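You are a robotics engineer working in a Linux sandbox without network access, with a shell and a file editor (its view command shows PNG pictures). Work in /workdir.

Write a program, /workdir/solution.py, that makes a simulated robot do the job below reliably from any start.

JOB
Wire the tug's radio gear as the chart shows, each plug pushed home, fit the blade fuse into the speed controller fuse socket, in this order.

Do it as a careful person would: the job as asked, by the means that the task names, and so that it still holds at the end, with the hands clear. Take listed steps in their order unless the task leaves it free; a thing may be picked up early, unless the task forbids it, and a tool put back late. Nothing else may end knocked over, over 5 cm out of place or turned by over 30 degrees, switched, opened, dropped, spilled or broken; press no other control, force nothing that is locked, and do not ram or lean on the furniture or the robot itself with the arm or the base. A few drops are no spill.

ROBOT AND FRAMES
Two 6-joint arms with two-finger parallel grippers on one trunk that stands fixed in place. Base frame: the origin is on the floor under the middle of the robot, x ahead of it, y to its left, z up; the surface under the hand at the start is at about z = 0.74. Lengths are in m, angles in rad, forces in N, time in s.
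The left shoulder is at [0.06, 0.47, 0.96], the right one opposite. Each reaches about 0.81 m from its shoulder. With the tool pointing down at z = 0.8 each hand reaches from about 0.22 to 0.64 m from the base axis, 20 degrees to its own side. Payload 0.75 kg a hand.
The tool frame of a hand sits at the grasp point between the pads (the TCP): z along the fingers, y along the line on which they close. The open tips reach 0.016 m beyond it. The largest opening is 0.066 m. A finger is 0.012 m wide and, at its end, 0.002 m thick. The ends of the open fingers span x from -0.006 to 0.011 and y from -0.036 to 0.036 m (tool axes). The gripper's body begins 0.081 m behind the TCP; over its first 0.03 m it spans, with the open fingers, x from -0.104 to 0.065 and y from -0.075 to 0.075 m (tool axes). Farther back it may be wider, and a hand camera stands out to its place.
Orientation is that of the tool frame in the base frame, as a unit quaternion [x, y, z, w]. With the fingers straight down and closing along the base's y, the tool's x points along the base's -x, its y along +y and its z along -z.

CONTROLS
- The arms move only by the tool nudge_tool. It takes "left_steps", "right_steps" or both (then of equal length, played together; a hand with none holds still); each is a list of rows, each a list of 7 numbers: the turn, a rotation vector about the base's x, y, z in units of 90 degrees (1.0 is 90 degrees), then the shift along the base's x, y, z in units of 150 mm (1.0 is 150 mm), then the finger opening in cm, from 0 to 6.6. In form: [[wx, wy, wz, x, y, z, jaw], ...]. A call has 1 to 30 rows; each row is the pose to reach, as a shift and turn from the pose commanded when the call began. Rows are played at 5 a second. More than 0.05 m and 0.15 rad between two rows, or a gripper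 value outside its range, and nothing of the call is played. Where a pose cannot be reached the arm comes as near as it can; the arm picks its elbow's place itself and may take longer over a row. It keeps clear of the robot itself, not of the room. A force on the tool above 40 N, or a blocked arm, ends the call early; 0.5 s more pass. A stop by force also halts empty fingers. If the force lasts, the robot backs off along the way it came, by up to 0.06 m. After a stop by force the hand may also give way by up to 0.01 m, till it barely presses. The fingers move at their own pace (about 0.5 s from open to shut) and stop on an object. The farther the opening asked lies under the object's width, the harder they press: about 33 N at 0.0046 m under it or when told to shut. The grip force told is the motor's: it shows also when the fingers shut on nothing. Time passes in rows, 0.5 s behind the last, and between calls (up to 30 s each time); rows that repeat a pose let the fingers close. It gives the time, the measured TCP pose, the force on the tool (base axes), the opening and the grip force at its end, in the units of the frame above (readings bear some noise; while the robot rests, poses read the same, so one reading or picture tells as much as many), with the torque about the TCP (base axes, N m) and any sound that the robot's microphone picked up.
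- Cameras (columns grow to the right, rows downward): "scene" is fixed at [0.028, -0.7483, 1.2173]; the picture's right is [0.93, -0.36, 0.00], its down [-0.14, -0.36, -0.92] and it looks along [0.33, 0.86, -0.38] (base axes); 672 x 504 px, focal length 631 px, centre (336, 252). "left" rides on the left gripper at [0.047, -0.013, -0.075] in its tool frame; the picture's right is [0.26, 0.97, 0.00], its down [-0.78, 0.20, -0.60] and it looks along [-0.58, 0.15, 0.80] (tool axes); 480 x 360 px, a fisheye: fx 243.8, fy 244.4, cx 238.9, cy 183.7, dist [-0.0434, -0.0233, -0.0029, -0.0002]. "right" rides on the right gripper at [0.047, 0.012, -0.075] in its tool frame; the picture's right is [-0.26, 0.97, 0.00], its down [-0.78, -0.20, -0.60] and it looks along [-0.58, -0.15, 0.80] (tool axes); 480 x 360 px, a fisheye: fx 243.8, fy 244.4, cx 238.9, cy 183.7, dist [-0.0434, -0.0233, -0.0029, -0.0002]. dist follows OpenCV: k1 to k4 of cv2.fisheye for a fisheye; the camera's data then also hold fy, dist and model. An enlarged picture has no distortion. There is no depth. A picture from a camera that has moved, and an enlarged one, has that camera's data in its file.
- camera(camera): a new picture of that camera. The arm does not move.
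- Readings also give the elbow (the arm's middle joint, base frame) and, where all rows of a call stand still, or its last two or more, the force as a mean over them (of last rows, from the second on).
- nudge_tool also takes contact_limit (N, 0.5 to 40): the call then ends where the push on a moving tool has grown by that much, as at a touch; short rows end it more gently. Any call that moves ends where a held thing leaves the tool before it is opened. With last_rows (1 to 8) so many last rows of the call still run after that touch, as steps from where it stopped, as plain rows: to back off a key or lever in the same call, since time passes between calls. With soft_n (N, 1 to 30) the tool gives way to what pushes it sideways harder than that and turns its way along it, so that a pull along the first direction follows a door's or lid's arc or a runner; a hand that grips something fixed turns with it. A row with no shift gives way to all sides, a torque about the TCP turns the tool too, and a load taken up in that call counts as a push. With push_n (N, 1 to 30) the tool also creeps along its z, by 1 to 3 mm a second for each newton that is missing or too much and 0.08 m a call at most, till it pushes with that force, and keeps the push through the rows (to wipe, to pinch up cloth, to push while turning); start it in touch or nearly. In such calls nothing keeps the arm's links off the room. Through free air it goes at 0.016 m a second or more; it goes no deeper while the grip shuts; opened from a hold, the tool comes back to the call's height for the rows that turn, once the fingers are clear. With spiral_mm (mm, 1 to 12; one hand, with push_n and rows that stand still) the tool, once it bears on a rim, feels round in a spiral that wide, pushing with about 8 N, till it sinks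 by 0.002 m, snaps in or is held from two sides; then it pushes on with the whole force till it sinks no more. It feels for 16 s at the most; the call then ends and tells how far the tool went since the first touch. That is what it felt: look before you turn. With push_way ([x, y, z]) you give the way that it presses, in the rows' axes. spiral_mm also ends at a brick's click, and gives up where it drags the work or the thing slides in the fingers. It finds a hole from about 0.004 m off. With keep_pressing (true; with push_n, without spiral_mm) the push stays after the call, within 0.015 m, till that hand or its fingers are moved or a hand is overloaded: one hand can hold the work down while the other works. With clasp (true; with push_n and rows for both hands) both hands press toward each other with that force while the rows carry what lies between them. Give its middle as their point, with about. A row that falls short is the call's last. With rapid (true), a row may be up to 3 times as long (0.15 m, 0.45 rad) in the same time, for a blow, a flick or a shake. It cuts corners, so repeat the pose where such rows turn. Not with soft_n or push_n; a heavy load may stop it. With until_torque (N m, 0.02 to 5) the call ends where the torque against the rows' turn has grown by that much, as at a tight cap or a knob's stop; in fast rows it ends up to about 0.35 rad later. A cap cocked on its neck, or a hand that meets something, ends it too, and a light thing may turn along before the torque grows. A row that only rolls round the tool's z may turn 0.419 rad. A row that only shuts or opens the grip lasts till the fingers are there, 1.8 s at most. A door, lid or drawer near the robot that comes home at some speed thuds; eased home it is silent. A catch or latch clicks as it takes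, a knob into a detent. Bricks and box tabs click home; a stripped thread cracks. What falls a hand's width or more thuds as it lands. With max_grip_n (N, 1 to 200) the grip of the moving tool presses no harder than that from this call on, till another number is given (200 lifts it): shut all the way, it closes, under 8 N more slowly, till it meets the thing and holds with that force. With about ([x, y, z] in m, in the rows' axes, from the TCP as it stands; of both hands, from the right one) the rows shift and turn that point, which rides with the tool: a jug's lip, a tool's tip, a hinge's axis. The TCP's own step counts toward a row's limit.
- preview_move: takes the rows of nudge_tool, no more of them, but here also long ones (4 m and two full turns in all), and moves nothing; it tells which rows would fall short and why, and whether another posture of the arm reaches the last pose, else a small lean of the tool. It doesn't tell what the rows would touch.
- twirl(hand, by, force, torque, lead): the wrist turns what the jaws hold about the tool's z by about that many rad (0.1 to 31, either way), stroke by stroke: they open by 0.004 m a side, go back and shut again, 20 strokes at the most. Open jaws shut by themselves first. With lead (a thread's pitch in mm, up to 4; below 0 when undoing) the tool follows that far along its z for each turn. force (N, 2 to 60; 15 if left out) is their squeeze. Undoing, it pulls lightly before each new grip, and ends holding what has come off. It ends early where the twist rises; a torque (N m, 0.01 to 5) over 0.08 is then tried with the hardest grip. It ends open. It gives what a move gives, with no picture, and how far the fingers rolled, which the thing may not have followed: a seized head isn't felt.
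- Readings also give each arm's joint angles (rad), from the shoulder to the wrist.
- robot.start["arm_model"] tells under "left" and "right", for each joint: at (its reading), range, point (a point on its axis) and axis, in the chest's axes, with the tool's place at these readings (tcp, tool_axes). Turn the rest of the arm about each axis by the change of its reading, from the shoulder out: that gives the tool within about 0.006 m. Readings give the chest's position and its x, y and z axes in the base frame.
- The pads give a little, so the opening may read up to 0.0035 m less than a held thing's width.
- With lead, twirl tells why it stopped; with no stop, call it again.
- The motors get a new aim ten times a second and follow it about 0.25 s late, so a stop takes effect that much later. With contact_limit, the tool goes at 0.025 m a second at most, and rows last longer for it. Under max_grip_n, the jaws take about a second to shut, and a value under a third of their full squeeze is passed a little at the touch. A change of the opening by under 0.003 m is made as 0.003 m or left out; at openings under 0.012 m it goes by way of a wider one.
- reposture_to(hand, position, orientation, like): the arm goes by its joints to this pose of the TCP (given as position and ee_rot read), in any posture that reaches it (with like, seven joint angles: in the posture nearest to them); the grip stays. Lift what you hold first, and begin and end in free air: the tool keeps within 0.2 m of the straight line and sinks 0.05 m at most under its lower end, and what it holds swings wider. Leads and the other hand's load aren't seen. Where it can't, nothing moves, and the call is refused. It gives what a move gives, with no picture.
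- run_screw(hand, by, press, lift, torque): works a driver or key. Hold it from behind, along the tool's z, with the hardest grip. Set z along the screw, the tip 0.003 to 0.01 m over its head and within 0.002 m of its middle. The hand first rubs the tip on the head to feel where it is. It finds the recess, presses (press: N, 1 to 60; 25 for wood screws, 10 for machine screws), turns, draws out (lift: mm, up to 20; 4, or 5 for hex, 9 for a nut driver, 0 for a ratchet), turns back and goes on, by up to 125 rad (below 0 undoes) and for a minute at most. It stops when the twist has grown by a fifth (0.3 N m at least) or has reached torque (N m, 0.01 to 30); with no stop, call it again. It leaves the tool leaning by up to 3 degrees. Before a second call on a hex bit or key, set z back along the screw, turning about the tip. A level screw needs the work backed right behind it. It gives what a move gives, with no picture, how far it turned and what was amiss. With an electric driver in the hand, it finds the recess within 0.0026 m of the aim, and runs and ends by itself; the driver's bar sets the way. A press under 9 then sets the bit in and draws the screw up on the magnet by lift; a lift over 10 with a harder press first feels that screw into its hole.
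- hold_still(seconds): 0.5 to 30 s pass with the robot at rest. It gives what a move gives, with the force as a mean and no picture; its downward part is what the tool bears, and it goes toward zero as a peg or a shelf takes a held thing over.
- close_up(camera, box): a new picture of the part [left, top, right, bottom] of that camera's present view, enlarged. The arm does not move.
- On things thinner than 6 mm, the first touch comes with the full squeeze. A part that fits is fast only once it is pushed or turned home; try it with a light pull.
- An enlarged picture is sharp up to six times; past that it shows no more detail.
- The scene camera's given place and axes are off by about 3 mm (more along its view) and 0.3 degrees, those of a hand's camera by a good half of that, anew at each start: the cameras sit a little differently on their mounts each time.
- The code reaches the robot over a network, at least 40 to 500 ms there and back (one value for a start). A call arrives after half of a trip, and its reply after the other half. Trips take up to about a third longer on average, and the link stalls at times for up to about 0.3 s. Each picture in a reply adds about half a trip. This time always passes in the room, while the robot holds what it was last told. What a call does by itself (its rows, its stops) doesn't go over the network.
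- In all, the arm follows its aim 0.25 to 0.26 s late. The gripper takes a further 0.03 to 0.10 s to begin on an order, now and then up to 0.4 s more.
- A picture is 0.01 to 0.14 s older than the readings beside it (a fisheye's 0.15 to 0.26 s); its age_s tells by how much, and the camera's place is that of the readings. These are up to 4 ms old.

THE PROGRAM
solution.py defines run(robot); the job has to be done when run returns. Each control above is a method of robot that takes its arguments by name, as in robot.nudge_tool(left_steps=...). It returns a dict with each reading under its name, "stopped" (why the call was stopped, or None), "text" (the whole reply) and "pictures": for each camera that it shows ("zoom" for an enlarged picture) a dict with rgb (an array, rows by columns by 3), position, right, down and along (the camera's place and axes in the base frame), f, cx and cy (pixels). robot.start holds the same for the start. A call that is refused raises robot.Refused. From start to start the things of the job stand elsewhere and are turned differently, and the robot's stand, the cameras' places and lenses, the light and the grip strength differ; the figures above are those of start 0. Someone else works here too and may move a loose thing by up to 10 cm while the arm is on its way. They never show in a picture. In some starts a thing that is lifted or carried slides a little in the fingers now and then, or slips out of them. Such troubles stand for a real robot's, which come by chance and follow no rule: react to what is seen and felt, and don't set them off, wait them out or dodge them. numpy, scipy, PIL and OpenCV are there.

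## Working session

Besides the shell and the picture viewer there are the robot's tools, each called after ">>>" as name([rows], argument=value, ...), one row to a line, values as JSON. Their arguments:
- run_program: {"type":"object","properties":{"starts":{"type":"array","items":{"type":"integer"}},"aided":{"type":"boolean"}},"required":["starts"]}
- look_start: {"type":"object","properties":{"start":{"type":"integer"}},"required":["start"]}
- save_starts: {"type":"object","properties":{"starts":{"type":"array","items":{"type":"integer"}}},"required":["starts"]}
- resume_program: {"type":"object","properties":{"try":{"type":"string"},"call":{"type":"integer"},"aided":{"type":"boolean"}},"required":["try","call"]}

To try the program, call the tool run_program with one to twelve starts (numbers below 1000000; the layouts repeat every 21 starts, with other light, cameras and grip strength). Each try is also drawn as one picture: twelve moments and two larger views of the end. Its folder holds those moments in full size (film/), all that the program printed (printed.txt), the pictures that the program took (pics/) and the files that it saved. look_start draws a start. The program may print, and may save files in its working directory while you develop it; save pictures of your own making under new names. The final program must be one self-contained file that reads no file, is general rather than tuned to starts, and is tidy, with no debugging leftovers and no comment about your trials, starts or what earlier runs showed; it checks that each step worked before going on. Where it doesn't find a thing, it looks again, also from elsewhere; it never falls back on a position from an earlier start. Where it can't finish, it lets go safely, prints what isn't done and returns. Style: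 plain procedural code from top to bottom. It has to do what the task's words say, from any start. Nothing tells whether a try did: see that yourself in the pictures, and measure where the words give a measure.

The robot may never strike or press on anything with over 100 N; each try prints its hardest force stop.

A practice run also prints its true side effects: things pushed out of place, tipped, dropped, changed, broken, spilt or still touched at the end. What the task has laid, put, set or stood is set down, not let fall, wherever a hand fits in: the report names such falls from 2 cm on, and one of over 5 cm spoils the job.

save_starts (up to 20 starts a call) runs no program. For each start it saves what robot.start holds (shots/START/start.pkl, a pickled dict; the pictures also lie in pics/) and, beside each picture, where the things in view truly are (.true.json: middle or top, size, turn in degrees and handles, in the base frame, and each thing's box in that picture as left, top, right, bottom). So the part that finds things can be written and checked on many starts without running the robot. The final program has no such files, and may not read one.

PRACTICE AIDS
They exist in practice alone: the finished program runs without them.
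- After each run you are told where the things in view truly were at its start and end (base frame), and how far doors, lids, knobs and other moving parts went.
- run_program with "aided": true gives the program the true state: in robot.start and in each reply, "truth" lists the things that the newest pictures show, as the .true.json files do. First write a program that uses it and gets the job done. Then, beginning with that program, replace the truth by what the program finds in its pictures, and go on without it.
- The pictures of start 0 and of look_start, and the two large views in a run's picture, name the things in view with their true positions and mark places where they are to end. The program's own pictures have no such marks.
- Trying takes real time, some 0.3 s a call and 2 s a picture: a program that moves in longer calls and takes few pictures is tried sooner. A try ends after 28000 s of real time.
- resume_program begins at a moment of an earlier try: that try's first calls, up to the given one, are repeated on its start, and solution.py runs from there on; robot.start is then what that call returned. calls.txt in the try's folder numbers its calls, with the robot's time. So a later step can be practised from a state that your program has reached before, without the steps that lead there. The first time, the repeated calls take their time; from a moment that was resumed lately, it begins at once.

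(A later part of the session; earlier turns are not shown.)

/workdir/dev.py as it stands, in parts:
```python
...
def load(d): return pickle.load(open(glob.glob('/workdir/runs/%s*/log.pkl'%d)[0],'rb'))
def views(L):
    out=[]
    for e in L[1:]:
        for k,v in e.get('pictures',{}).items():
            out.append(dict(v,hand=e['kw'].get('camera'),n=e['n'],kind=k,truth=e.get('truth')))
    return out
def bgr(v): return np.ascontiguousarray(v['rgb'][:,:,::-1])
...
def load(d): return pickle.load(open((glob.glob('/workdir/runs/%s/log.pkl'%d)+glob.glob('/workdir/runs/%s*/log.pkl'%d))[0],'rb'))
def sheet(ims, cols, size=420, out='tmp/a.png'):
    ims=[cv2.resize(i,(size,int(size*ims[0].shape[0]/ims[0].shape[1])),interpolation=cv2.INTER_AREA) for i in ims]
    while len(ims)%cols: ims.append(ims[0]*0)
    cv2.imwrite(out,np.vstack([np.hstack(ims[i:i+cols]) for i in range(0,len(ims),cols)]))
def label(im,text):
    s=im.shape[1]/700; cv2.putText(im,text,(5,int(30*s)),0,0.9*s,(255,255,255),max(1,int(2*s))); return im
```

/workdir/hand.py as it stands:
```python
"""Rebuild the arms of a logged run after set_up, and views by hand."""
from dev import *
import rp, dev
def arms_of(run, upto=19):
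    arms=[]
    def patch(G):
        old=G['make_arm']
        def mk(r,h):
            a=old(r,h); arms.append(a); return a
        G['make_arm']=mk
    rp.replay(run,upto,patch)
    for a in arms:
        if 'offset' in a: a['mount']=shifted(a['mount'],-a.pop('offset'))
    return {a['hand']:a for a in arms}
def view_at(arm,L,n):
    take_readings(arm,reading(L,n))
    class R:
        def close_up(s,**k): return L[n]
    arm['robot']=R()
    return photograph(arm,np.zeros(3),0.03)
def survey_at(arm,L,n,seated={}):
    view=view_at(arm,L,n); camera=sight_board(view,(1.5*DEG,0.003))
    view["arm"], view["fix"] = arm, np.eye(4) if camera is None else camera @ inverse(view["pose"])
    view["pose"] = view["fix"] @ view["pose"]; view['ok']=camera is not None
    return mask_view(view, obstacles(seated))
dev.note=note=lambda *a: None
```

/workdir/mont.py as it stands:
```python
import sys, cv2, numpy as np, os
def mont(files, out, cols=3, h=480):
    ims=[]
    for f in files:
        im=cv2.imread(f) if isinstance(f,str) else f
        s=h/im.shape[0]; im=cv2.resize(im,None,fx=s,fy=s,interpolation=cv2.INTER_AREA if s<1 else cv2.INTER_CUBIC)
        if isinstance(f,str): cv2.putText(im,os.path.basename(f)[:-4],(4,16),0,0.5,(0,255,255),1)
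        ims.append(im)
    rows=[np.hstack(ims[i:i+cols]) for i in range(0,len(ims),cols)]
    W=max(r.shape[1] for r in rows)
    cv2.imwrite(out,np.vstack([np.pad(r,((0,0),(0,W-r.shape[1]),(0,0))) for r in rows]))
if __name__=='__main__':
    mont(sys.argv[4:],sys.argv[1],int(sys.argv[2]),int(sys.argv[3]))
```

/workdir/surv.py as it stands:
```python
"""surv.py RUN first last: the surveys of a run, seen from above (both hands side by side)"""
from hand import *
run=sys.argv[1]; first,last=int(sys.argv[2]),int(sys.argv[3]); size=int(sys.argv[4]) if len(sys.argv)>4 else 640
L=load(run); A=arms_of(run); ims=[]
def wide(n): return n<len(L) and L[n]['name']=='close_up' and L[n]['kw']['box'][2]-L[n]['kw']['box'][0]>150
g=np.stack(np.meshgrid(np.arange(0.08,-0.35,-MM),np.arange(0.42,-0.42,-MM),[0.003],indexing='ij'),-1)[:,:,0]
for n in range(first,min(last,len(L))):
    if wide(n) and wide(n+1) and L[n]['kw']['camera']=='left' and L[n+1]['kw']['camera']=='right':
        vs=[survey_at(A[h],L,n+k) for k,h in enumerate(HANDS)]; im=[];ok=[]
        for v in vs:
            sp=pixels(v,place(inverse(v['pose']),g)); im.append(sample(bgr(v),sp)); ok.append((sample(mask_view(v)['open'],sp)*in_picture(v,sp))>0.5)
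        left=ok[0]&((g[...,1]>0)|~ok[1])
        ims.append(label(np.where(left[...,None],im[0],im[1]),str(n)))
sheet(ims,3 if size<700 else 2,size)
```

View /workdir/tmp/a.png

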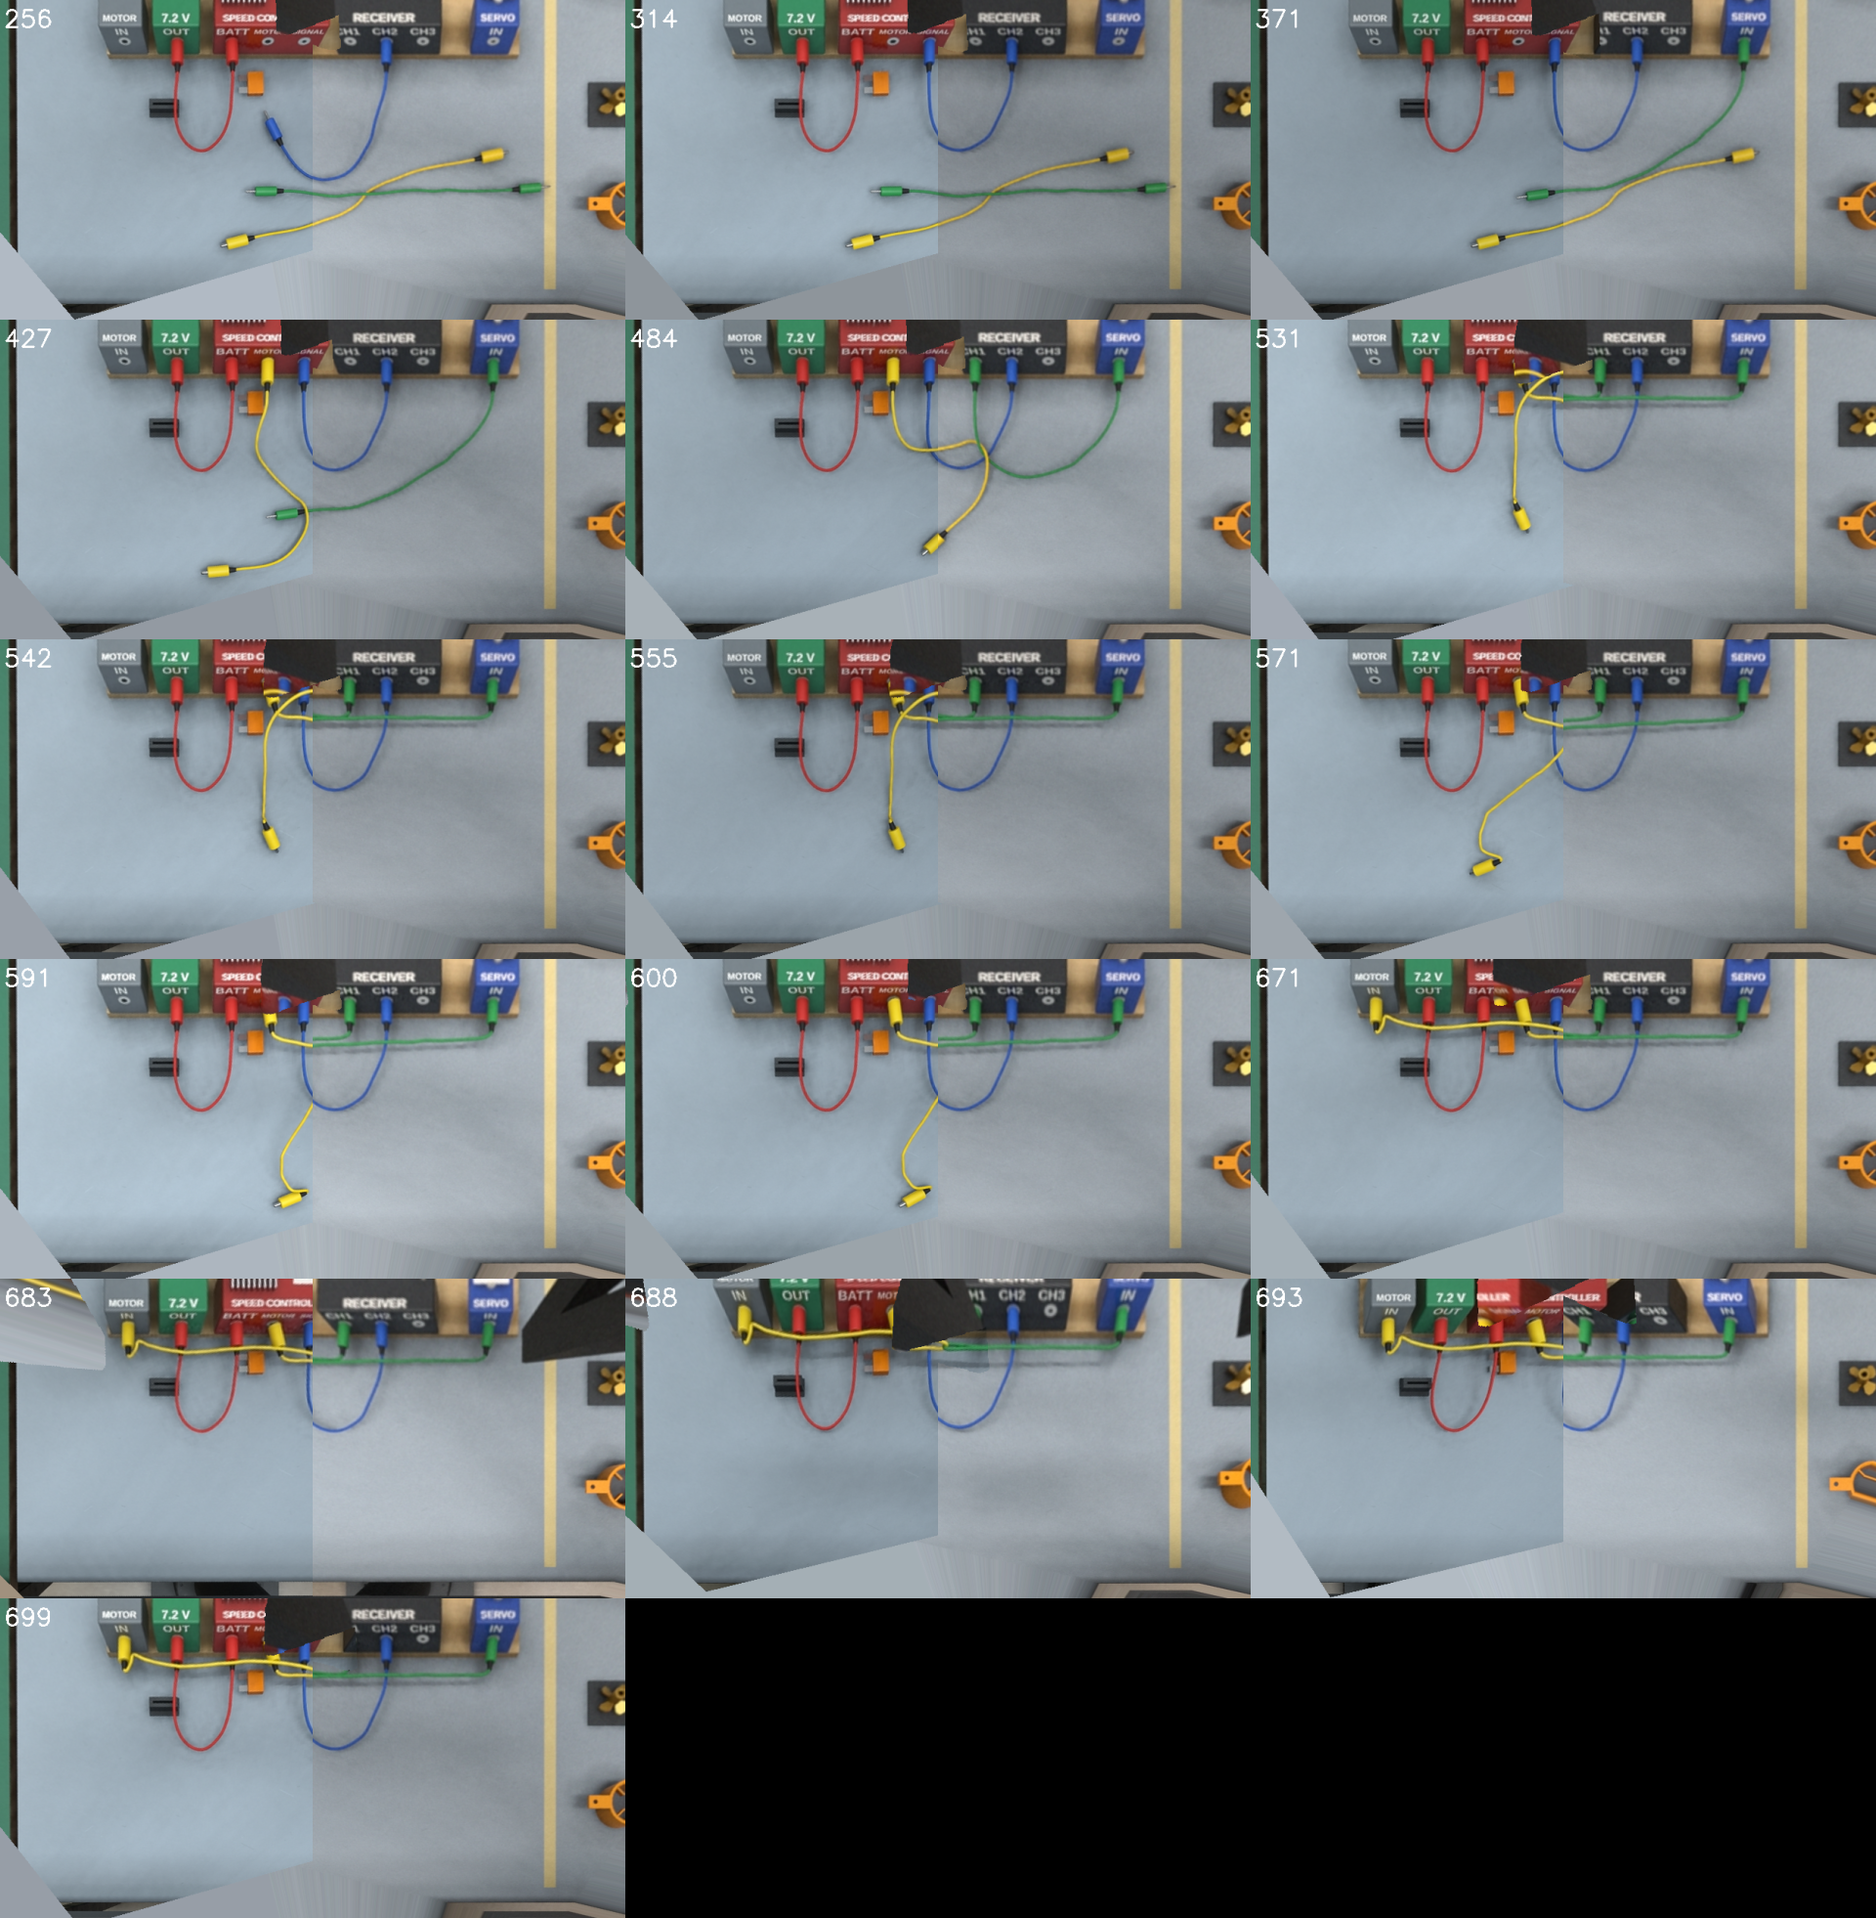

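```bash
cd /workdir; grep -v "land " runs/029_start3/notes.txt | awk -F'[][]' '$2>=123 && $2<=255' | cut -c1-120
```

```text
[123] SURVEY {'yellow'} [('yellow', [-245.0, 102.0], 105), ('green', [-176.0, 64.0], 91), ('green', [-172.0, -290.0], -8
[123] MOVE right blue [-0.047  -0.2679] CH2 0.4078 
[125] again [0.1 2.  0.2] [ 0.  -2.5 -1.2] 0.0063 0.9747
[125] grip 0.1503 pitch 12 inset 2.0 open 0.025 lean 0.0
[127] again [-0.219  -0.3023  0.0007] [ 0.     -0.0856 -0.0617] 0.0063 0.9873
[128] down [ 0.5 -0.7 -1.9]
[129] shut 0.0115
[134]   held [-0.  -2.3  0.3] [ 1.3 -0.2 -0.5] 0.9241
[135]   socket [-2.8  2.2  0.9] 0.9931
[135]     truth-est [-1.2  0.8  1.7] at [ -47. -100.   44.] tilt 92 est 92.2
[141]   held [-0.     -0.2071 -0.0995] [-0.0163 -0.3187 -0.1123] 0.8861
[142]   socket [ 0.3622 -0.8574 -0.267 ] 0.8542
[142]     truth-est [-1.3  0.2  1.1] at [ -36. -104.   40.] tilt 90 est 89.9
[144]   held [-0.      0.0043 -0.004 ] [ 0.0284  0.0654 -0.0391] 0.8861
[145]   socket [-0.3564  0.0797 -0.0305] 0.9444
[145]     truth-est [-2.   0.5  1.3] at [ -35. -102.   43.] tilt 90 est 90.0
[150] ENTER blue CH2 roll 8.0 pitch 9.5
[152]   push 0 0.0 [-12.9  -0.7  -1.2] [ 6.  6. -6.]
[153]   push 1.2 0.0 [-11.1   0.2   1.2] [-8. -6. -9.]
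[154]   push 0.75 0.0 [-10.    0.4   0.5] [-11. -10.   3.]
[155]   push 0.75 0.0 [-9.6  0.1  0.6] [-12.  -8.   3.]
[156]   push 2.0 0.0 [-8.9  0.1  0.4] [-10.  -6.   4.]
[157]   push 2.0 0.0 [-8.7  0.2  0.4] [-11.  -8.   4.]
[158]   push 3.2 0.0 [-7.8  0.1  0.4] [-18. -12.   3.]
[159]   push 3.2 0.0 [-7.4  0.1  0.4] [-11.  -6.   5.]
[160]   push 4.5 0.0 [-6.  -0.2  0.7] [-12.  -6.   3.]
[161]   push 4.5 0.0 [-4.7  0.2  0.3] [-17. -12.   3.]
[162]   push 4.5 0.0 [-4.2  0.2  0.3] [-14.  -7.   3.]
[163]   push 5.8 0.0 [-3.3  0.1  0.1] [-23. -14.   4.]
[164]   push 5.8 0.0 [-3.   0.3  0.1] [-22. -13.   5.]
[165]   push 7.0 0.0 [-2.9  0.3  0. ] [-23. -13.   3.]
[166]   push 8.2 0.0 [-2.8  0.1  0.1] [-21. -10.   1.]
[167]   push 9.5 0.0 [-2.8  0.3  0.3] [-22. -11.   3.]
[168]   push 10.8 0.0 [-2.7  0.3  0.4] [-7.  2. -1.]
[169]   push 12.0 0.0 [-2.6  0.3  0.3] [-11.   0.  -1.]
[170]   push 13.2 0.0 [-2.4  0.4  0.5] [-10.   2.  -3.]
[171]    <171> stopped in row 2 (right hand): the force on the tool passed its limit at 40 N (the readings are from afte
[171]   push 14.5 0.0 [-2.3  0.7  0.4] [4. 4. 2.]
[172] RESULT blue CH2 False
[172]     truth-est [-1.7  0.2  1. ] at [ -16. -102.   42.] tilt 89 est 89.4
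[176]   held [-0.     -0.1397 -0.5139] [-0.0169 -0.0198 -0.0998] 0.9114
[177]   socket [0.1642 0.0901 0.1762] 1.0
[177]     truth-est [-1.8  0.1  2.1] at [-49. -98.  45.] tilt 90 est 90.2
[183]   held [-0.      0.0315  0.0855] [-0.0414  0.1288 -0.0029] 0.8987
[184]   socket [ 0.2797 -0.0044 -0.2528] 0.9306
[184]     truth-est [-1.2  0.4  1. ] at [ -35. -103.   40.] tilt 90 est 89.7
[190]   held [-0.     -0.0474  0.0582] [ 0.0828 -0.0344  0.0496] 0.8861
[191]   socket [-0.3532 -0.1565  0.3788] 0.9028
[191]     truth-est [-1.7 -0.5  1.9] at [ -34. -103.   44.] tilt 90 est 90.0
[194] ENTER blue CH2 roll 8.0 pitch 9.3
[196]   push 0 0.0 [-11.4  -0.7   0. ] [ 3.  3. -6.]
[197]   push 0 0.0 [-11.4  -0.4   0.1] [-8. -7.  3.]
[198]   push 1.2 0.0 [-11.3  -0.6  -0.2] [-9. -6.  2.]
[199]   push 2.5 0.0 [-10.9  -0.4  -0.4] [-15. -10.   0.]
[200]   push 3.8 0.0 [-10.3  -0.1  -0.7] [-8. -4.  0.]
[201]   push 3.8 0.0 [-9.8 -0.1 -0.8] [-15. -10.   1.]
[202]   push 3.8 0.0 [-8.9 -0.5  0.5] [-6. -0. -2.]
[203]   push 3.8 0.0 [-8.1  0.1  0.3] [-3.  1.  4.]
[204]   push 3.8 0.0 [-7.9 -0.   0.2] [-17. -10.   3.]
[205]   push 5.0 0.0 [-7.7 -0.1  0.3] [-18. -11.   2.]
[206]   push 6.2 0.0 [-6.8  0.1  0.4] [-11.  -5.   2.]
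[207]   push 6.2 0.0 [-4.8  0.1  0.1] [-18. -10.   2.]
[208]   push 5.8 0.0 [-4.4  0.1  0.1] [-16.  -9.   4.]
[209]   push 7.0 0.0 [-4.2  0.   0.1] [-18.  -9.   5.]
[210]   push 8.2 0.0 [-3.8  0.  -0. ] [-21. -10.   4.]
[211]   push 9.5 0.0 [-3.1  0.3 -0.2] [-29. -15.   2.]
[212]   push 9.5 0.0 [-3.1  0.3 -0.2] [-14.  -1.  -2.]
[213]   push 10.8 0.0 [-3.1  0.2 -0.1] [-22.  -8.  -6.]
[214]   push 12.0 0.0 [-3.1  0.2 -0.2] [-1. 10. -6.]
[215]   push 13.2 0.0 [-2.9  0.3 -0.2] [ 0. 12. -5.]
[216]   push 14.5 0.0 [-2.9  0.4 -0.2] [-16.   0.  -2.]
[217]    <217> stopped in row 2 (right hand): the force on the tool passed its limit at 40 N (the readings are from afte
[217]   push 15.8 0.0 [-3.1  0.5 -0.1] [2. 1. 2.]
[218] RESULT blue CH2 False
[218]     truth-est [-1.9 -0.6  1.6] at [ -17. -103.   43.] tilt 87 est 89.5
[221]   held [-0.   2.  -0.2] [-0.2861 -0.0211 -0.3215] 0.9114
[222]   socket [ 0.     0.425 -0.03 ] 0.9861
[222]     truth-est [-1.1 -0.2  2.2] at [ -51. -100.   43.] tilt 88 est 87.6
[228]   held [-0.     -0.0227  0.06  ] [ 0.0157 -0.0096  0.1121] 0.8861
[229]   socket [ 0.0402 -0.1329  0.0002] 0.9097
[229]     truth-est [-2.3  0.5  1. ] at [ -35. -103.   43.] tilt 90 est 90.1
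[230] ENTER blue CH2 roll 8.0 pitch 11.3
[232]   push 0 0.0 [-12.5  -0.3  -2.1] [ 8.  9. -4.]
[233]   push 1.2 0.0 [-10.3  -0.2   1.1] [-4. -2. -7.]
[234]   push 0.75 0.0 [-9.1  0.4  0.8] [-11.  -8.   6.]
[235]   push 0.75 0.0 [-9.1  0.3  0.9] [-15. -11.   5.]
[236]   push 2.0 0.0 [-7.7  0.3  0.3] [-8. -6.  5.]
[237]   push 2.0 0.0 [-7.6  0.1  0.3] [-16. -12.   4.]
[238]   push 3.2 0.0 [-5.1  0.3  0.3] [-6. -3.  3.]
[239]   push 2.8 0.0 [-4.4  0.2  0.2] [-17. -11.   4.]
[240]   push 2.8 0.0 [-4.4  0.3  0.3] [-18. -13.   4.]
[241]   push 4.0 0.0 [-3.8  0.3  0.3] [-15.  -8.   6.]
[242]   push 4.0 0.0 [-3.5  0.2 -0.4] [-8. -1.  7.]
[243]   push 5.2 0.0 [-3.5  0.2 -0.4] [-16. -10.   3.]
[244]   push 6.5 0.0 [-3.4  0.2 -0.4] [-3.  4. -6.]
[245]   push 7.8 0.0 [-3.4  0.3 -0.3] [-3.  5. -4.]
[246]   push 9.0 0.0 [-3.2  0.2 -0.3] [-8.  2. -5.]
[247]   push 10.2 0.0 [-3.   0.2 -0.1] [-17.  -6.  -5.]
[248]   push 11.5 0.0 [-2.4  0.4  0.3] [-19.  -6.  -2.]
[249]   push 11.5 0.0 [-1.6  0.4  0.3] [-22. -11.   2.]
[250]    <250> None ['heard: snap']
[250]   push 11.5 0.0 [ 2.  -0.   0.6] [-9.  1.  1.]
[252] RESULT blue CH2 True
[252]     truth-est [-1.9 -0.4  1.5] at [ -12. -103.   41.] tilt 91 est 89.6
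```

```bash
cd /workdir; cat > pushes.py <<'E'
import re,sys,glob
import numpy as np
for d in sorted(sum((glob.glob('/workdir/runs/%s*'%p) for p in sys.argv[1:]),[])):
    T=open(d+'/notes.txt').read().split('\n'); hand=None; te=None
    for i,l in enumerate(T):
        if ' MOVE ' in l: hand=l.split()[2]
        if 'truth-est' in l: te=l
        if ' ENTER ' in l:
            j=i+1; P=[]; stop=''
            while j<len(T) and 'RESULT' not in T[j]:
                if '  push ' in T[j]: P.append(T[j])
                if 'stopped' in T[j]: stop='STOP'
                j+=1
            if j>=len(T) or not P: continue
            f=[float(p.split()[2]) for p in P]; sw=sum(float(p.split()[3])!=0 for p in P)
            nums=lambda s: np.array(re.findall(r'-?\d+\.?\d*',s),float)
            after=T[j+1] if 'truth-est' in T[j+1] else ''
            g=lambda s: (re.findall(r'\[[^\]]*\]',s)[1] if s else '')
            print(d[-11:].replace('start',''),l.split()[0],hand[0],' '.join(l.split()[2:]).replace('roll','r').replace('pitch','p'),'|',T[j].split()[-1][0],'n',len(P),'F',max(f),'sw',sw,stop,'|',re.sub(' +',' ',g(te or '')),re.sub(' +',' ',g(after)),' '.join(after.split()[-4:]) if after else '')
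E
python3 pushes.py 027 029 | grep -v "_17 .*orange" | grep "blue\|green" | cut -c1-150
```

```text
/027_0 [60] r blue CH2 r 8.0 p 11.0 | T n 25 F 17.0 sw 3  | [-1.2 -0.1 2.2] [-1.9 -0.3 1.3] tilt 89 est 90.1
/027_0 [114] l blue SIGNAL r -16.0 p 19.8 | T n 17 F 10.8 sw 0  | [-1.5 -0.2 1.8] [-1.6 -0. 2.3] tilt 88 est 89.9
/027_0 [283] r green servo IN r 0.0 p 11.5 | T n 25 F 16.5 sw 4  | [-1.5 -0.5 1.8] [-1.8 -0.1 1.7] tilt 89 est 90.2
/027_0 [342] r green CH1 r 8.0 p 20.4 | T n 19 F 12.8 sw 0  | [-2.5 -0.6 2. ] [-2.4 -0.8 2.4] tilt 89 est 89.8
027_12 [167] r blue CH2 r 0.0 p 10.2 | T n 16 F 12.0 sw 0  | [-1.3 -0.7 0.6] [-2.1 0. 1. ] tilt 90 est 89.9
027_12 [220] l blue SIGNAL r -16.0 p 19.6 | T n 16 F 11.5 sw 0  | [-1.9 -1.3 1.7] [-2.2 -0.1 1.6] tilt 90 est 89.6
027_12 [274] r green servo IN r 0.0 p 11.6 | T n 16 F 9.5 sw 0  | [-1.7 -1. 2.3] [-2.1 -0.7 1.4] tilt 89 est 89.8
027_12 [329] r green CH1 r 8.0 p 21.1 | T n 18 F 15.2 sw 0  | [-1.6 -0.9 2. ] [-2.3 -0.4 -0.1] tilt 87 est 89.5
/027_2 [156] r blue CH2 r 8.0 p 9.7 | T n 19 F 13.2 sw 0  | [-1.4 -0.3 1. ] [-1.8 -0.5 1.2] tilt 89 est 89.9
/027_2 [207] l blue SIGNAL r -16.0 p 19.6 | T n 20 F 15.2 sw 0  | [-2. 0.5 2.1] [-2. 0.5 2. ] tilt 88 est 89.6
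/027_2 [260] r green servo IN r 0.0 p 11.4 | T n 25 F 17.0 sw 3  | [-2.8 0.6 1.4] [-2.4 0.1 1.2] tilt 89 est 90.2
/027_2 [318] r green CH1 r 8.0 p 21.2 | T n 38 F 16.5 sw 16  | [-1. 0.1 1.2] [-1.8 0.5 1.2] tilt 90 est 89.8
/029_1 [67] l green CH1 r -16.0 p 17.3 | T n 20 F 14.0 sw 0  | [-1.2 -0.8 1.1] [-1.4 -0.6 2.1] tilt 88 est 89.0
/029_1 [171] l blue CH2 r -16.0 p 28.4 | F n 22 F 17.0 sw 0 STOP | [-1.4 -0.7 1.7] [-2. -1.2 2. ] tilt 89 est 89.1
/029_1 [210] l blue CH2 r -16.0 p 26.6 | T n 22 F 16.5 sw 3  | [-1.7 -0.6 2.1] [-2. -0.5 2.2] tilt 89 est 88.9
/029_1 [302] l blue SIGNAL r 0.0 p 11.5 | T n 25 F 17.0 sw 3  | [-2.1 -0.6 2.2] [-1.7 -0. 2.2] tilt 89 est 89.2
/029_1 [356] r green servo IN r 0.0 p 11.3 | T n 22 F 15.2 sw 0  | [-2.6 -0.1 1.8] [-2.6 -0.1 1.8] tilt 88 est 89.1
029_13 [68] r blue CH2 r 8.0 p 11.4 | T n 24 F 16.5 sw 4  | [-1.7 0.5 2.5] [-2. -0. 2.2] tilt 89 est 89.4
029_13 [170] l blue SIGNAL r -16.0 p 19.7 | T n 23 F 17.0 sw 3  | [-2.1 -1. 2. ] [-2.4 -0.5 1.6] tilt 89 est 89.4
029_13 [287] r green servo IN r 0.0 p 7.0 | T n 25 F 16.5 sw 7  | [-2.2 1.3 2.7] [-2.5 0.9 3.1] tilt 88 est 89.4
029_13 [349] r green CH1 r 8.0 p 20.5 | T n 22 F 17.0 sw 2 STOP | [-1.8 -0.1 1.7] [-1.3 1. 2.3] tilt 90 est 89.2
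029_17 [164] r blue SIGNAL r 8.0 p 12.4 | T n 23 F 17.0 sw 1  | [-1.6 0.1 1.1] [-2.3 -0.2 1.9] tilt 89 est 89.4
029_17 [218] r blue CH2 r 0.0 p 11.7 | T n 19 F 14.5 sw 0  | [-1.6 0.8 0.7] [-2.2 1.2 1.3] tilt 89 est 89.5
029_17 [269] r green servo IN r 0.0 p 11.3 | T n 17 F 9.0 sw 0  | [-2.3 0.4 1.7] [-3. 0.2 1.8] tilt 88 est 89.5
029_17 [374] r green CH1 r 0.0 p 12.6 | T n 18 F 14.0 sw 0  | [-1.9 0.6 1.1] [-1.9 0. 1.4] tilt 87 est 89.7
029_18 [59] r blue CH2 r 8.0 p 12.1 | T n 20 F 14.5 sw 0  | [-0.7 0.1 0.9] [-1.8 -0.8 0.7] tilt 89 est 89.2
029_18 [120] l blue SIGNAL r -16.0 p 19.8 | T n 20 F 12.0 sw 0  | [-1.5 -0.9 1.5] [-2.9 -0.3 2. ] tilt 90 est 88.8
029_18 [285] r green servo IN r 0.0 p 12.9 | T n 24 F 17.0 sw 1  | [-2.4 -0.1 1.6] [-2.7 0.1 1.7] tilt 90 est 89.4
029_18 [342] r green CH1 r 8.0 p 19.5 | T n 21 F 12.8 sw 0  | [-1.3 1.5 2.3] [-2. -0.5 2.5] tilt 88 est 89.2
/029_3 [150] r blue CH2 r 8.0 p 9.5 | F n 20 F 14.5 sw 0 STOP | [-2. 0.5 1.3] [-1.7 0.2 1. ] tilt 89 est 89.4
/029_3 [194] r blue CH2 r 8.0 p 9.3 | F n 22 F 15.8 sw 0 STOP | [-1.7 -0.5 1.9] [-1.9 -0.6 1.6] tilt 87 est 89.5
/029_3 [230] r blue CH2 r 8.0 p 11.3 | T n 19 F 11.5 sw 0  | [-2.3 0.5 1. ] [-1.9 -0.4 1.5] tilt 91 est 89.6
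/029_3 [286] l blue SIGNAL r -16.0 p 19.7 | T n 21 F 12.2 sw 0  | [-1.5 0.5 1.6] [-2.3 0.6 1.6] tilt 89 est 89.2
/029_3 [344] r green servo IN r 0.0 p 11.5 | T n 20 F 12.2 sw 0  | [-2.3 0.7 1.3] [-2.7 0.1 1.5] tilt 89 est 89.3
/029_3 [457] r green CH1 r 8.0 p 18.8 | T n 20 F 16.0 sw 0  | [-2. 0.4 1.4] [-2.2 0. 1.9] tilt 88 est 89.1
/029_4 [57] r blue CH2 r 0.0 p 9.5 | T n 19 F 16.5 sw 0  | [-0.9 0.5 0.3] [-2.2 0.8 0.2] tilt 89 est 89.1
/029_4 [154] l blue SIGNAL r -16.0 p 19.6 | F n 22 F 15.2 sw 0 STOP | [-2.5 -1.7 2.5] [-3.2 -1.6 3.3] tilt 90 est 89.2
/029_4 [191] l blue SIGNAL r -16.0 p 16.9 | F n 35 F 17.0 sw 17  | [-2.8 -0.4 3.4] [-5.6 -0.4 3.4] tilt 92 est 89.4
/029_4 [238] l blue SIGNAL r -16.0 p 13.5 | T n 21 F 16.5 sw 1  | [-1.9 -1.1 2.4] [-2.7 -1.2 2. ] tilt 89 est 89.5
/029_4 [472] r green CH1 r 16.0 p 13.0 | T n 20 F 12.8 sw 0  | [-2.4 -0.6 1.3] [-2.5 0.5 1.2] tilt 90 est 89.2
/029_4 [529] r green servo IN r 0.0 p 12.1 | T n 18 F 10.8 sw 0  | [-1.8 0.9 1.1] [-1.8 0.9 1.1] tilt 91 est 89.8
/029_5 [84] l blue SIGNAL r -8.0 p 20.1 | T n 18 F 14.0 sw 0  | [-0.4 0. 2. ] [-0.7 0. 1.6] tilt 89 est 89.5
/029_5 [138] r blue CH2 r 8.0 p 19.3 | T n 20 F 14.5 sw 0  | [-1.6 -0.9 0.9] [-2.8 -0.7 0.3] tilt 89 est 89.1
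/029_5 [276] r green servo IN r 0.0 p 11.3 | T n 18 F 13.2 sw 0  | [-0.7 -0.1 0.7] [-1.6 -0.9 0.6] tilt 87 est 89.6
/029_5 [347] r green CH1 r 16.0 p 19.9 | T n 24 F 15.2 sw 0  | [-2.3 -0.8 1.4] [-2.9 -1. 0.7] tilt 89 est 89.4
/029_8 [69] r blue CH2 r 0.0 p 9.4 | T n 18 F 14.0 sw 0  | [-1.9 0.9 1.6] [-2.7 0.3 1.9] tilt 90 est 88.9
/029_8 [254] r blue SIGNAL r 0.0 p 18.6 | T n 20 F 15.2 sw 0  | [-3. 0.2 1.6] [-3.5 0.3 1.6] tilt 88 est 89.4
/029_8 [335] r green CH1 r 0.0 p 18.9 | T n 15 F 9.5 sw 0  | [-2.4 0.2 1.2] [-2.3 0.2 1.4] tilt 89 est 89.3
/029_8 [426] r green servo IN r 0.0 p 20.2 | T n 20 F 8.5 sw 0  | [-3.1 0.4 2.1] [-2.9 0.1 1.4] tilt 90 est 89.8
```

```bash
cd /workdir; python3 pushes.py 027 029 | grep -v "_17 .*orange" | grep "orange\|red\|yellow" | cut -c1-150 | awk '/orange/ || /\| F/ || /STOP/'; grep -h "fuses" runs/029*/notes.txt | grep "), (" | cut -c1-150 | head -5;  grep -h "fuses" runs/029*/notes.txt | grep -- "-3[89][0-9]\.\|-4[0-9][0-9]\." | cut -c1-150 | head -5; for s in 1 5 8 13 18; do echo == $s; ./ev 029_start$s 100 | grep -v "^real\|SEATED"; done
```

```text
/027_0 [508] l orange fuse r -127.3 p 37.2 | T n 13 F 9.0 sw 0  | [ 0.1 -0.7 0.6] [ 0.5 -0.1 0.3] tilt 0 est 0.4
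027_12 [492] l orange fuse r -127.3 p 45.7 | T n 14 F 9.0 sw 0  | [ 0.4 0.1 -0.9] [ 1.5 -0.4 0. ] tilt 1 est 0.5
/027_2 [503] l orange fuse r -127.3 p 36.7 | T n 17 F 12.0 sw 0  | [ 0.7 0. -0.1] [ 1. -0.4 0.2] tilt 2 est 1.1
/029_1 [726] l orange fuse r -127.3 p 41.7 | T n 13 F 9.5 sw 0  | [ 0.7 -1. 1.1] [ 0.8 -0.3 -0.1] tilt 1 est 0.9
029_13 [483] l yellow motor IN r 0.0 p 11.4 | T n 20 F 16.2 sw 0 STOP | [-2.1 -1.1 1.2] [-4.1 -0.7 1. ] tilt 89 est 89.3
029_13 [547] l orange fuse r -127.3 p 37.5 | T n 13 F 9.5 sw 0  | [ 0.2 -0.4 -0.5] [ 1. 0.3 -0.6] tilt 1 est 1.6
029_18 [505] l orange fuse r -127.3 p 37.3 | F n 10 F 11.2 sw 0  | [ 1.1 -0.2 -1. ] [0.9 0.1 0.3] tilt 0 est 1.2
029_18 [531] l orange fuse r -127.3 p 37.1 | T n 15 F 9.5 sw 0  | [ 0.8 0.2 -0.1] [ 1.7 -0.5 0.8] tilt 1 est 1.4
/029_5 [656] l orange fuse r -127.3 p 37.6 | F n 10 F 11.2 sw 0  | [ 2. -0.7 -0.5] [ 2.2 -0.9 -0.4] tilt 0 est 1.1
/029_5 [680] l orange fuse r -127.3 p 37.6 | T n 13 F 9.5 sw 0  | [ 1.5 -0.8 -1.1] [ 1.3 0.1 -0.8] tilt 0 est 1.1
/029_8 [643] r orange fuse r -127.3 p 41.5 | T n 19 F 14.8 sw 0  | [-0.9 -0.5 -3. ] [-0.2 -0.4 -2.2] tilt 3 est 1.2
== 1
[20] MOVE left orange [-0.207   0.2376] [0.015 0.34 ] -8.9 
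[41] MOVE left green [-0.0763  0.2453] CH1 -2.2 
[97] MOVE left red [-0.1455  0.1667] battery OUT -2.0 
[149] MOVE left blue [-0.0507 -0.1571] CH2 -1.5 
[194]    <194> stopped in row 2 (left hand): the force on the tool passed its limit at 40 N (the rea
[195] RESULT blue CH2 False
[242] MOVE left red [-0.0957 -0.0175] [-0.16  0.09] -5.4 
[260] MOVE left green [-0.1388 -0.0196] [-0.185 -0.135] -5.7 
[279] MOVE left blue [-0.1084  0.127 ] SIGNAL -7.7 
[337] MOVE right green [-0.1755 -0.1365] servo IN -4.6 
[388] MOVE left cable [-0.0635  0.0463] [-0.11   0.115] -2.7 
[408] MOVE left cable [-0.0875  0.0649] [-0.135  0.19 ] -2.7 
[427] MOVE left red [-0.1805  0.1248] BATT -7.4 
[430] NOT TAKEN gone
[435] inspect BATT 8.4 0.06
[436] MOVE left cable [-0.1734  0.1854] [-0.11  0.14] -7.5 
[452] MOVE left red [-0.139   0.0772] BATT -7.4 
[455] NOT TAKEN gone
[460] inspect BATT 8.5 0.06
[462] MOVE left red [-0.1389  0.0773] BATT -7.7 
[465] NOT TAKEN gone
[470] inspect BATT 8.8 0.08
[471] MOVE left red [-0.1389  0.0774] BATT -7.9 
[474] NOT TAKEN gone
[479] inspect BATT 9.0 0.06
[480] MOVE left red [-0.1389  0.0772] BATT -7.4 
[483] NOT TAKEN gone
[488] inspect BATT 8.6 0.06
[489] MOVE left yellow [-0.264  -0.1932] MOTOR 2.9 
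[492] grip 1.8 pitch 20 inset 2.0 open 0.027 lean -20.0
[543] MOVE left cable [-0.2792  0.1708] [-0.21   0.065] -1.3 
[546] grip 1.1 pitch 14 inset 3.0 open 0.0216 lean 4.0
[561] MOVE left red [-0.1406  0.0776] BATT -6.9 
[564] NOT TAKEN gone
[569] inspect BATT 8.4 0.06
[570] MOVE left red [-0.1403  0.0774] BATT -6.9 
[573] NOT TAKEN gone
[578] inspect BATT 8.6 0.06
[579] MOVE left yellow [-0.24    0.1149] motor IN 5.5 
[622] MOVE left red [-0.1417  0.0774] BATT 2.3 
[668] inspect CH1 1.7 0.99
[669] inspect battery OUT 1.2 1.0
[675] MOVE left green [-0.0157 -0.0576] CH1 -11.3 0.0017
[695] MOVE left orange [0.0189 0.3409] fuse -11.6 
[752] inspect battery OUT 1.3 0.99
[758] MOVE left red [-0.0153  0.1803] battery OUT -11.8 0.0013
== 5
[19] MOVE left orange [-0.1963  0.1985] [0.015 0.34 ] -8.9 
[40] MOVE right red [-0.038  -0.1903] [-0.21  -0.135] 0.0594 
[59] MOVE left blue [-0.1102  0.1437] SIGNAL -2.1 
[112] MOVE right blue [-0.1399 -0.1659] CH2 -7.9 
[170] MOVE left yellow [-0.1475  0.3175] motor IN 0.9687 
[217] inspect motor IN 1.7 1.0
[222] MOVE left yellow [-0.0157  0.2466] motor IN -11.9 0.0017
[242] MOVE right green [-0.1831 -0.0736] servo IN 1.8 
[304] MOVE right cable [-0.1755 -0.0179] [-0.185 -0.21 ] -1.2 
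[324] MOVE right green [-0.1754 -0.1488] CH1 -3.0 
[381] MOVE left red [-0.1624  0.1073] battery OUT 1.3 
[430] MOVE left yellow [-0.228  -0.0083] MOTOR -4.5 
[482] MOVE left red [-0.1969  0.0232] BATT -4.6 
[539] MOVE left orange [0.0206 0.3456] fuse -11.8 
[545] NOT TAKEN gone
[551] inspect fuse 3.0 0.0
[557] MOVE left orange [0.0203 0.3457] fuse -11.5 
[563] NOT TAKEN gone
[569] inspect fuse 3.0 0.0
[574] MOVE left orange [0.0205 0.3455] fuse -11.3 
[580] NOT TAKEN gone
[585] inspect fuse 3.0 0.0
[591] MOVE left orange [0.0205 0.3455] fuse -11.5 
[597] NOT TAKEN gone
[603] inspect fuse 3.0 0.0
[609] MOVE left orange [0.0208 0.3458] fuse -11.5 
[615] NOT TAKEN gone
[621] inspect fuse 3.0 0.0
[627] MOVE left orange [0.0208 0.3459] fuse -11.3 
[668] RESULT orange fuse False
[704] inspect fuse 1.0 0.79
== 8
[18] MOVE left orange [-0.2457  0.2478] [0.015 0.34 ] -5.0 
[41] MOVE right blue [-0.0747 -0.2312] CH2 -2.5 
[97] MOVE right red [-0.1015 -0.1174] BATT -1.7 
[159] MOVE left red [-0.1588  0.2167] battery OUT -7.9 
[212] inspect battery OUT -2.0 1.0
[213] MOVE right cable [-0.109   0.0636] [-0.085 -0.11 ] -5.5 
[230] MOVE right blue [-0.0501 -0.0712] SIGNAL -7.9 
[284] MOVE left green [-0.0995  0.2552] [-0.185  0.165] 0.0756 
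[301] MOVE right green [-0.193   0.1864] CH1 1.5 
[361] MOVE right cable [-0.0863  0.0456] [-0.16   0.065] -0.9899 
[381] MOVE right cable [-0.167  0.06 ] [-0.21 -0.06] -5.5 
[401] MOVE right green [-0.2084  0.0091] servo IN -4.5 
[457] MOVE left yellow [-0.2807  0.1184] motor IN 3.8 
[460] grip 2.0 pitch 12 inset 2.0 open 0.027 lean 20.0
[510] MOVE left yellow [-0.2652  0.0103] MOTOR -3.4 
[570] inspect CH1 2.4 0.96
[574] MOVE right green [-0.0164 -0.0568] CH1 -11.8 0.0024
[594] MOVE left orange [0.0159 0.3393] [-0.185  0.24 ] -8.6 
[616] MOVE right orange [-0.1801  0.2389] fuse -11.6 
== 13
[18] MOVE left orange [-0.1142  0.105 ] [0.015 0.34 ] -8.5 
[39] MOVE right blue [-0.0502 -0.2194] CH2 -2.6 
[103] MOVE left red [-0.1398  0.1816] battery OUT -2.1 
[154] MOVE left blue [-0.0681  0.0724] SIGNAL -8.2 
[204] MOVE left red [-0.1763  0.0046] BATT -4.8 
[252] MOVE right green [-0.2176 -0.1289] servo IN 1.4 
[323] MOVE right green [-0.2513 -0.001 ] CH1 -4.3 
[381] MOVE right yellow [-0.2588 -0.2237] MOTOR 4.5 
[443] MOVE left cable [-0.2883  0.1369] [-0.21  0.04] -0.1329 
[445] grip 2.2 pitch -22 inset 7.0 open 0.0216 lean -8.0
[459] MOVE left yellow [-0.2825  0.041 ] motor IN -4.1 
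[520] MOVE left orange [0.0191 0.3363] fuse -11.3 
== 18
[18] MOVE left orange [-0.0525  0.1184] [0.015 0.34 ] -8.6 
[37] MOVE right blue [-0.129 -0.188] CH2 -2.1 
[90] MOVE left blue [-0.1247  0.0912] SIGNAL -7.9 
[149] inspect SIGNAL -3.0 0.99
[152] MOVE left red [-0.1491  0.1645] battery OUT -2.0 
[202] inspect battery OUT 1.1 1.0
[203] MOVE left red [-0.2465  0.0731] BATT -4.4 
[259] MOVE right green [-0.1243 -0.2927] servo IN 0.829 
[319] MOVE right green [-0.2244  0.0262] CH1 -3.8 
[374] MOVE left yellow [-0.1505  0.2766] motor IN 0.9865 
[420] MOVE left yellow [-0.2436 -0.001 ] MOTOR -4.4 
[474] inspect BATT 1.0 0.61
[478] MOVE left orange [0.0129 0.3336] fuse -11.0 
[517] RESULT orange fuse False
```

```bash
cd /workdir; grep -v "land " runs/029_start1/notes.txt | awk -F'[][]' '($2>=427 && $2<=466) || ($2>=622 && $2<=630)' | grep -v SURVEY | cut -c1-120;  grep -v "land " runs/029_start5/notes.txt | awk -F'[][]' '($2>=539 && $2<=564) || ($2>=627 && $2<=640)' | cut -c1-120; cat > show.py <<'E'
"""show.py RUN:n,n,n RUN:n ... pictures of calls"""
from dev import *
ims=[]
for a in sys.argv[1:]:
    if ':' not in a: continue
    run,ns=a.split(':'); L=load(run); V={v['n']:v for v in views(L)}
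    for n in ns.split(','):
        n=max(k for k in V if k<=int(n)); ims.append(label(bgr(V[n]),str(n)))
sheet(ims,4 if len(ims)>3 else len(ims),440)
E
./py show.py 029_start1:429,454,464,563 029_start5:544,562,632,634
```

```text
[427] fuses [([19.0, 341.0, 4.0], np.float64(1.0), 0.142)]
[427] MOVE left red [-0.1805  0.1248] BATT -7.4 
[430] again [-5.3 -6.5 -1.1] [ 0.   1.  -9.2] 0.0063 0.3291
[430] NOT TAKEN gone
[435] inspect BATT 8.4 0.06
[436] fuses [([19.0, 341.0, 4.0], np.float64(1.0), 0.143)]
[436] MOVE left cable [-0.1734  0.1854] [-0.11  0.14] -7.5 
[438] grip 0.3084 pitch 14 inset 7.0 open 0.0216 lean 0.0
[441] down [ 0.182  -0.7972 -0.3655]
[442] shut 0.0018
[452] fuses [([18.0, 340.0, 4.0], np.float64(1.0), 0.143)]
[452] MOVE left red [-0.139   0.0772] BATT -7.4 
[455] again [-4.  -9.2 -0.9] [-0.   0.7  6.7] 0.004 0.3038
[455] NOT TAKEN gone
[460] inspect BATT 8.5 0.06
[462] fuses [([19.0, 341.0, 4.0], np.float64(1.0), 0.142)]
[462] MOVE left red [-0.1389  0.0773] BATT -7.7 
[465] again [-3.6 -7.  -1.6] [-0.   2.3  7.3] 0.0037 0.3165
[465] NOT TAKEN gone
[622] fuses [([19.0, 341.0, 4.0], np.float64(1.0), 0.144)]
[622] MOVE left red [-0.1417  0.0774] BATT 2.3 
[624] again [-3.2 -5.9  2.5] [-0.  13.   2.1] 0.0063 1.0
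[624] grip 0.6833 pitch 28 inset 2.0 open 0.027 lean 0.0
[626] again [-0.5  1.   2. ] [0.     0.7811 0.0149] 0.0084 1.0
[628] down [-0.8 -1.   1.3]
[629] shut 0.0138
[539] fuses [([21.0, 346.0, 4.0], np.float64(0.76), 0.186)]
[539] SURVEY set() [('orange', [21.0, 346.0], -89)]
[539] MOVE left orange [0.0206 0.3456] fuse -11.8 
[542] calib left True
[542]     [-0.2 -2.3 -4.4] [-0.5198 -0.0433 -0.744 ]
[545] again [ 2.7 -0.1 -0.7] [-0.3  1.2  3.3] 0.0031 0.1463
[545] NOT TAKEN gone
[551] inspect fuse 3.0 0.0
[552] fuses []
[552] SURVEY set() []
[557] fuses [([20.0, 346.0, 4.0], np.float64(0.8), 0.172)]
[557] SURVEY set() [('orange', [20.0, 346.0], -89)]
[557] MOVE left orange [0.0203 0.3457] fuse -11.5 
[560] calib left True
[560]     [-0.3 -2.2 -4.5] [-0.5201 -0.0439 -0.7442]
[563] again [ 3.5  0.5 -1.6] [-0.   2.6  4.3] 0.0023 0.1585
[563] NOT TAKEN gone
[627] fuses [([21.0, 346.0, 4.0], np.float64(0.8), 0.168)]
[627] SURVEY set() [('orange', [21.0, 346.0], -90)]
[627] MOVE left orange [0.0208 0.3459] fuse -11.3 
[630] calib left True
[630]     [ 0.1 -2.3 -4.5] [-0.52   -0.0424 -0.7451]
[633] again [  4.5 -16.9  -2.1] [-3.9  1.5 -3.2] 0.0015 0.8415
[633] grip 0.3733 pitch 37 inset 10.0 open 0.041 lean 0.0
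[635] again [ 1.9  3.1 -0.9] [-0.6758  0.6054  0.3815] 0.0003 1.0
[637] down [-0.4  0.8 -2.4]
[638] shut 0.0279
```

View /workdir/tmp/a.png

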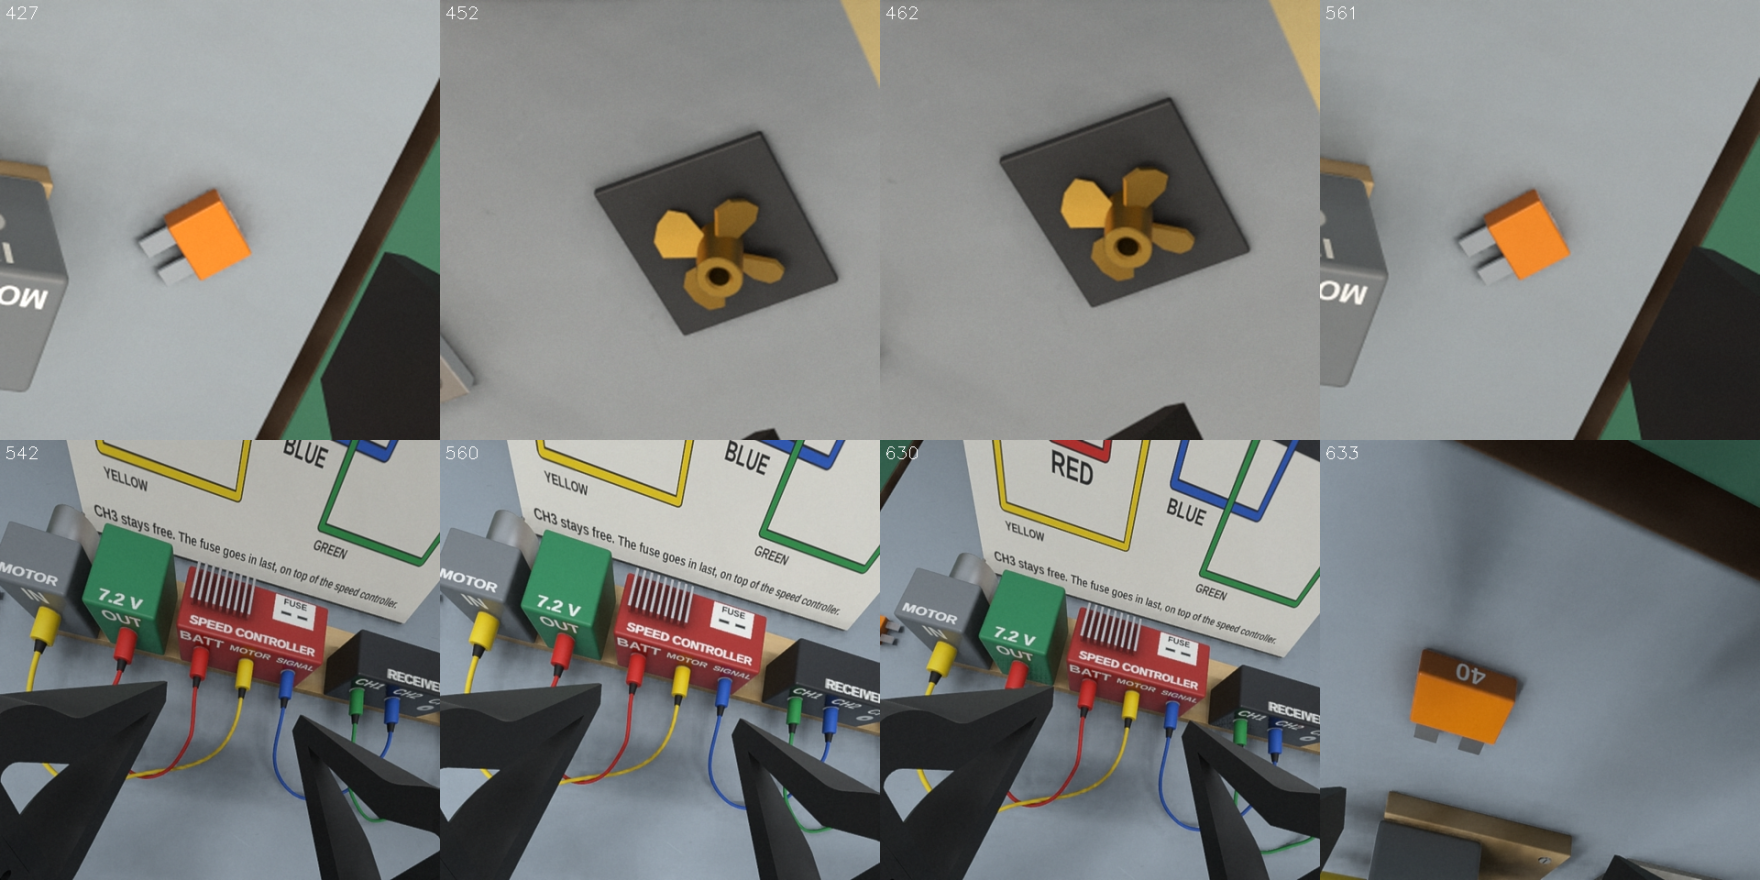

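```bash
cd /workdir; ./py show.py 029_start1:430,455,465,564,624 029_start5:545,563,581; cp tmp/a.png tmp/b.png; ./py surv.py 029_start1 30 670
```

```text
(no output)
```

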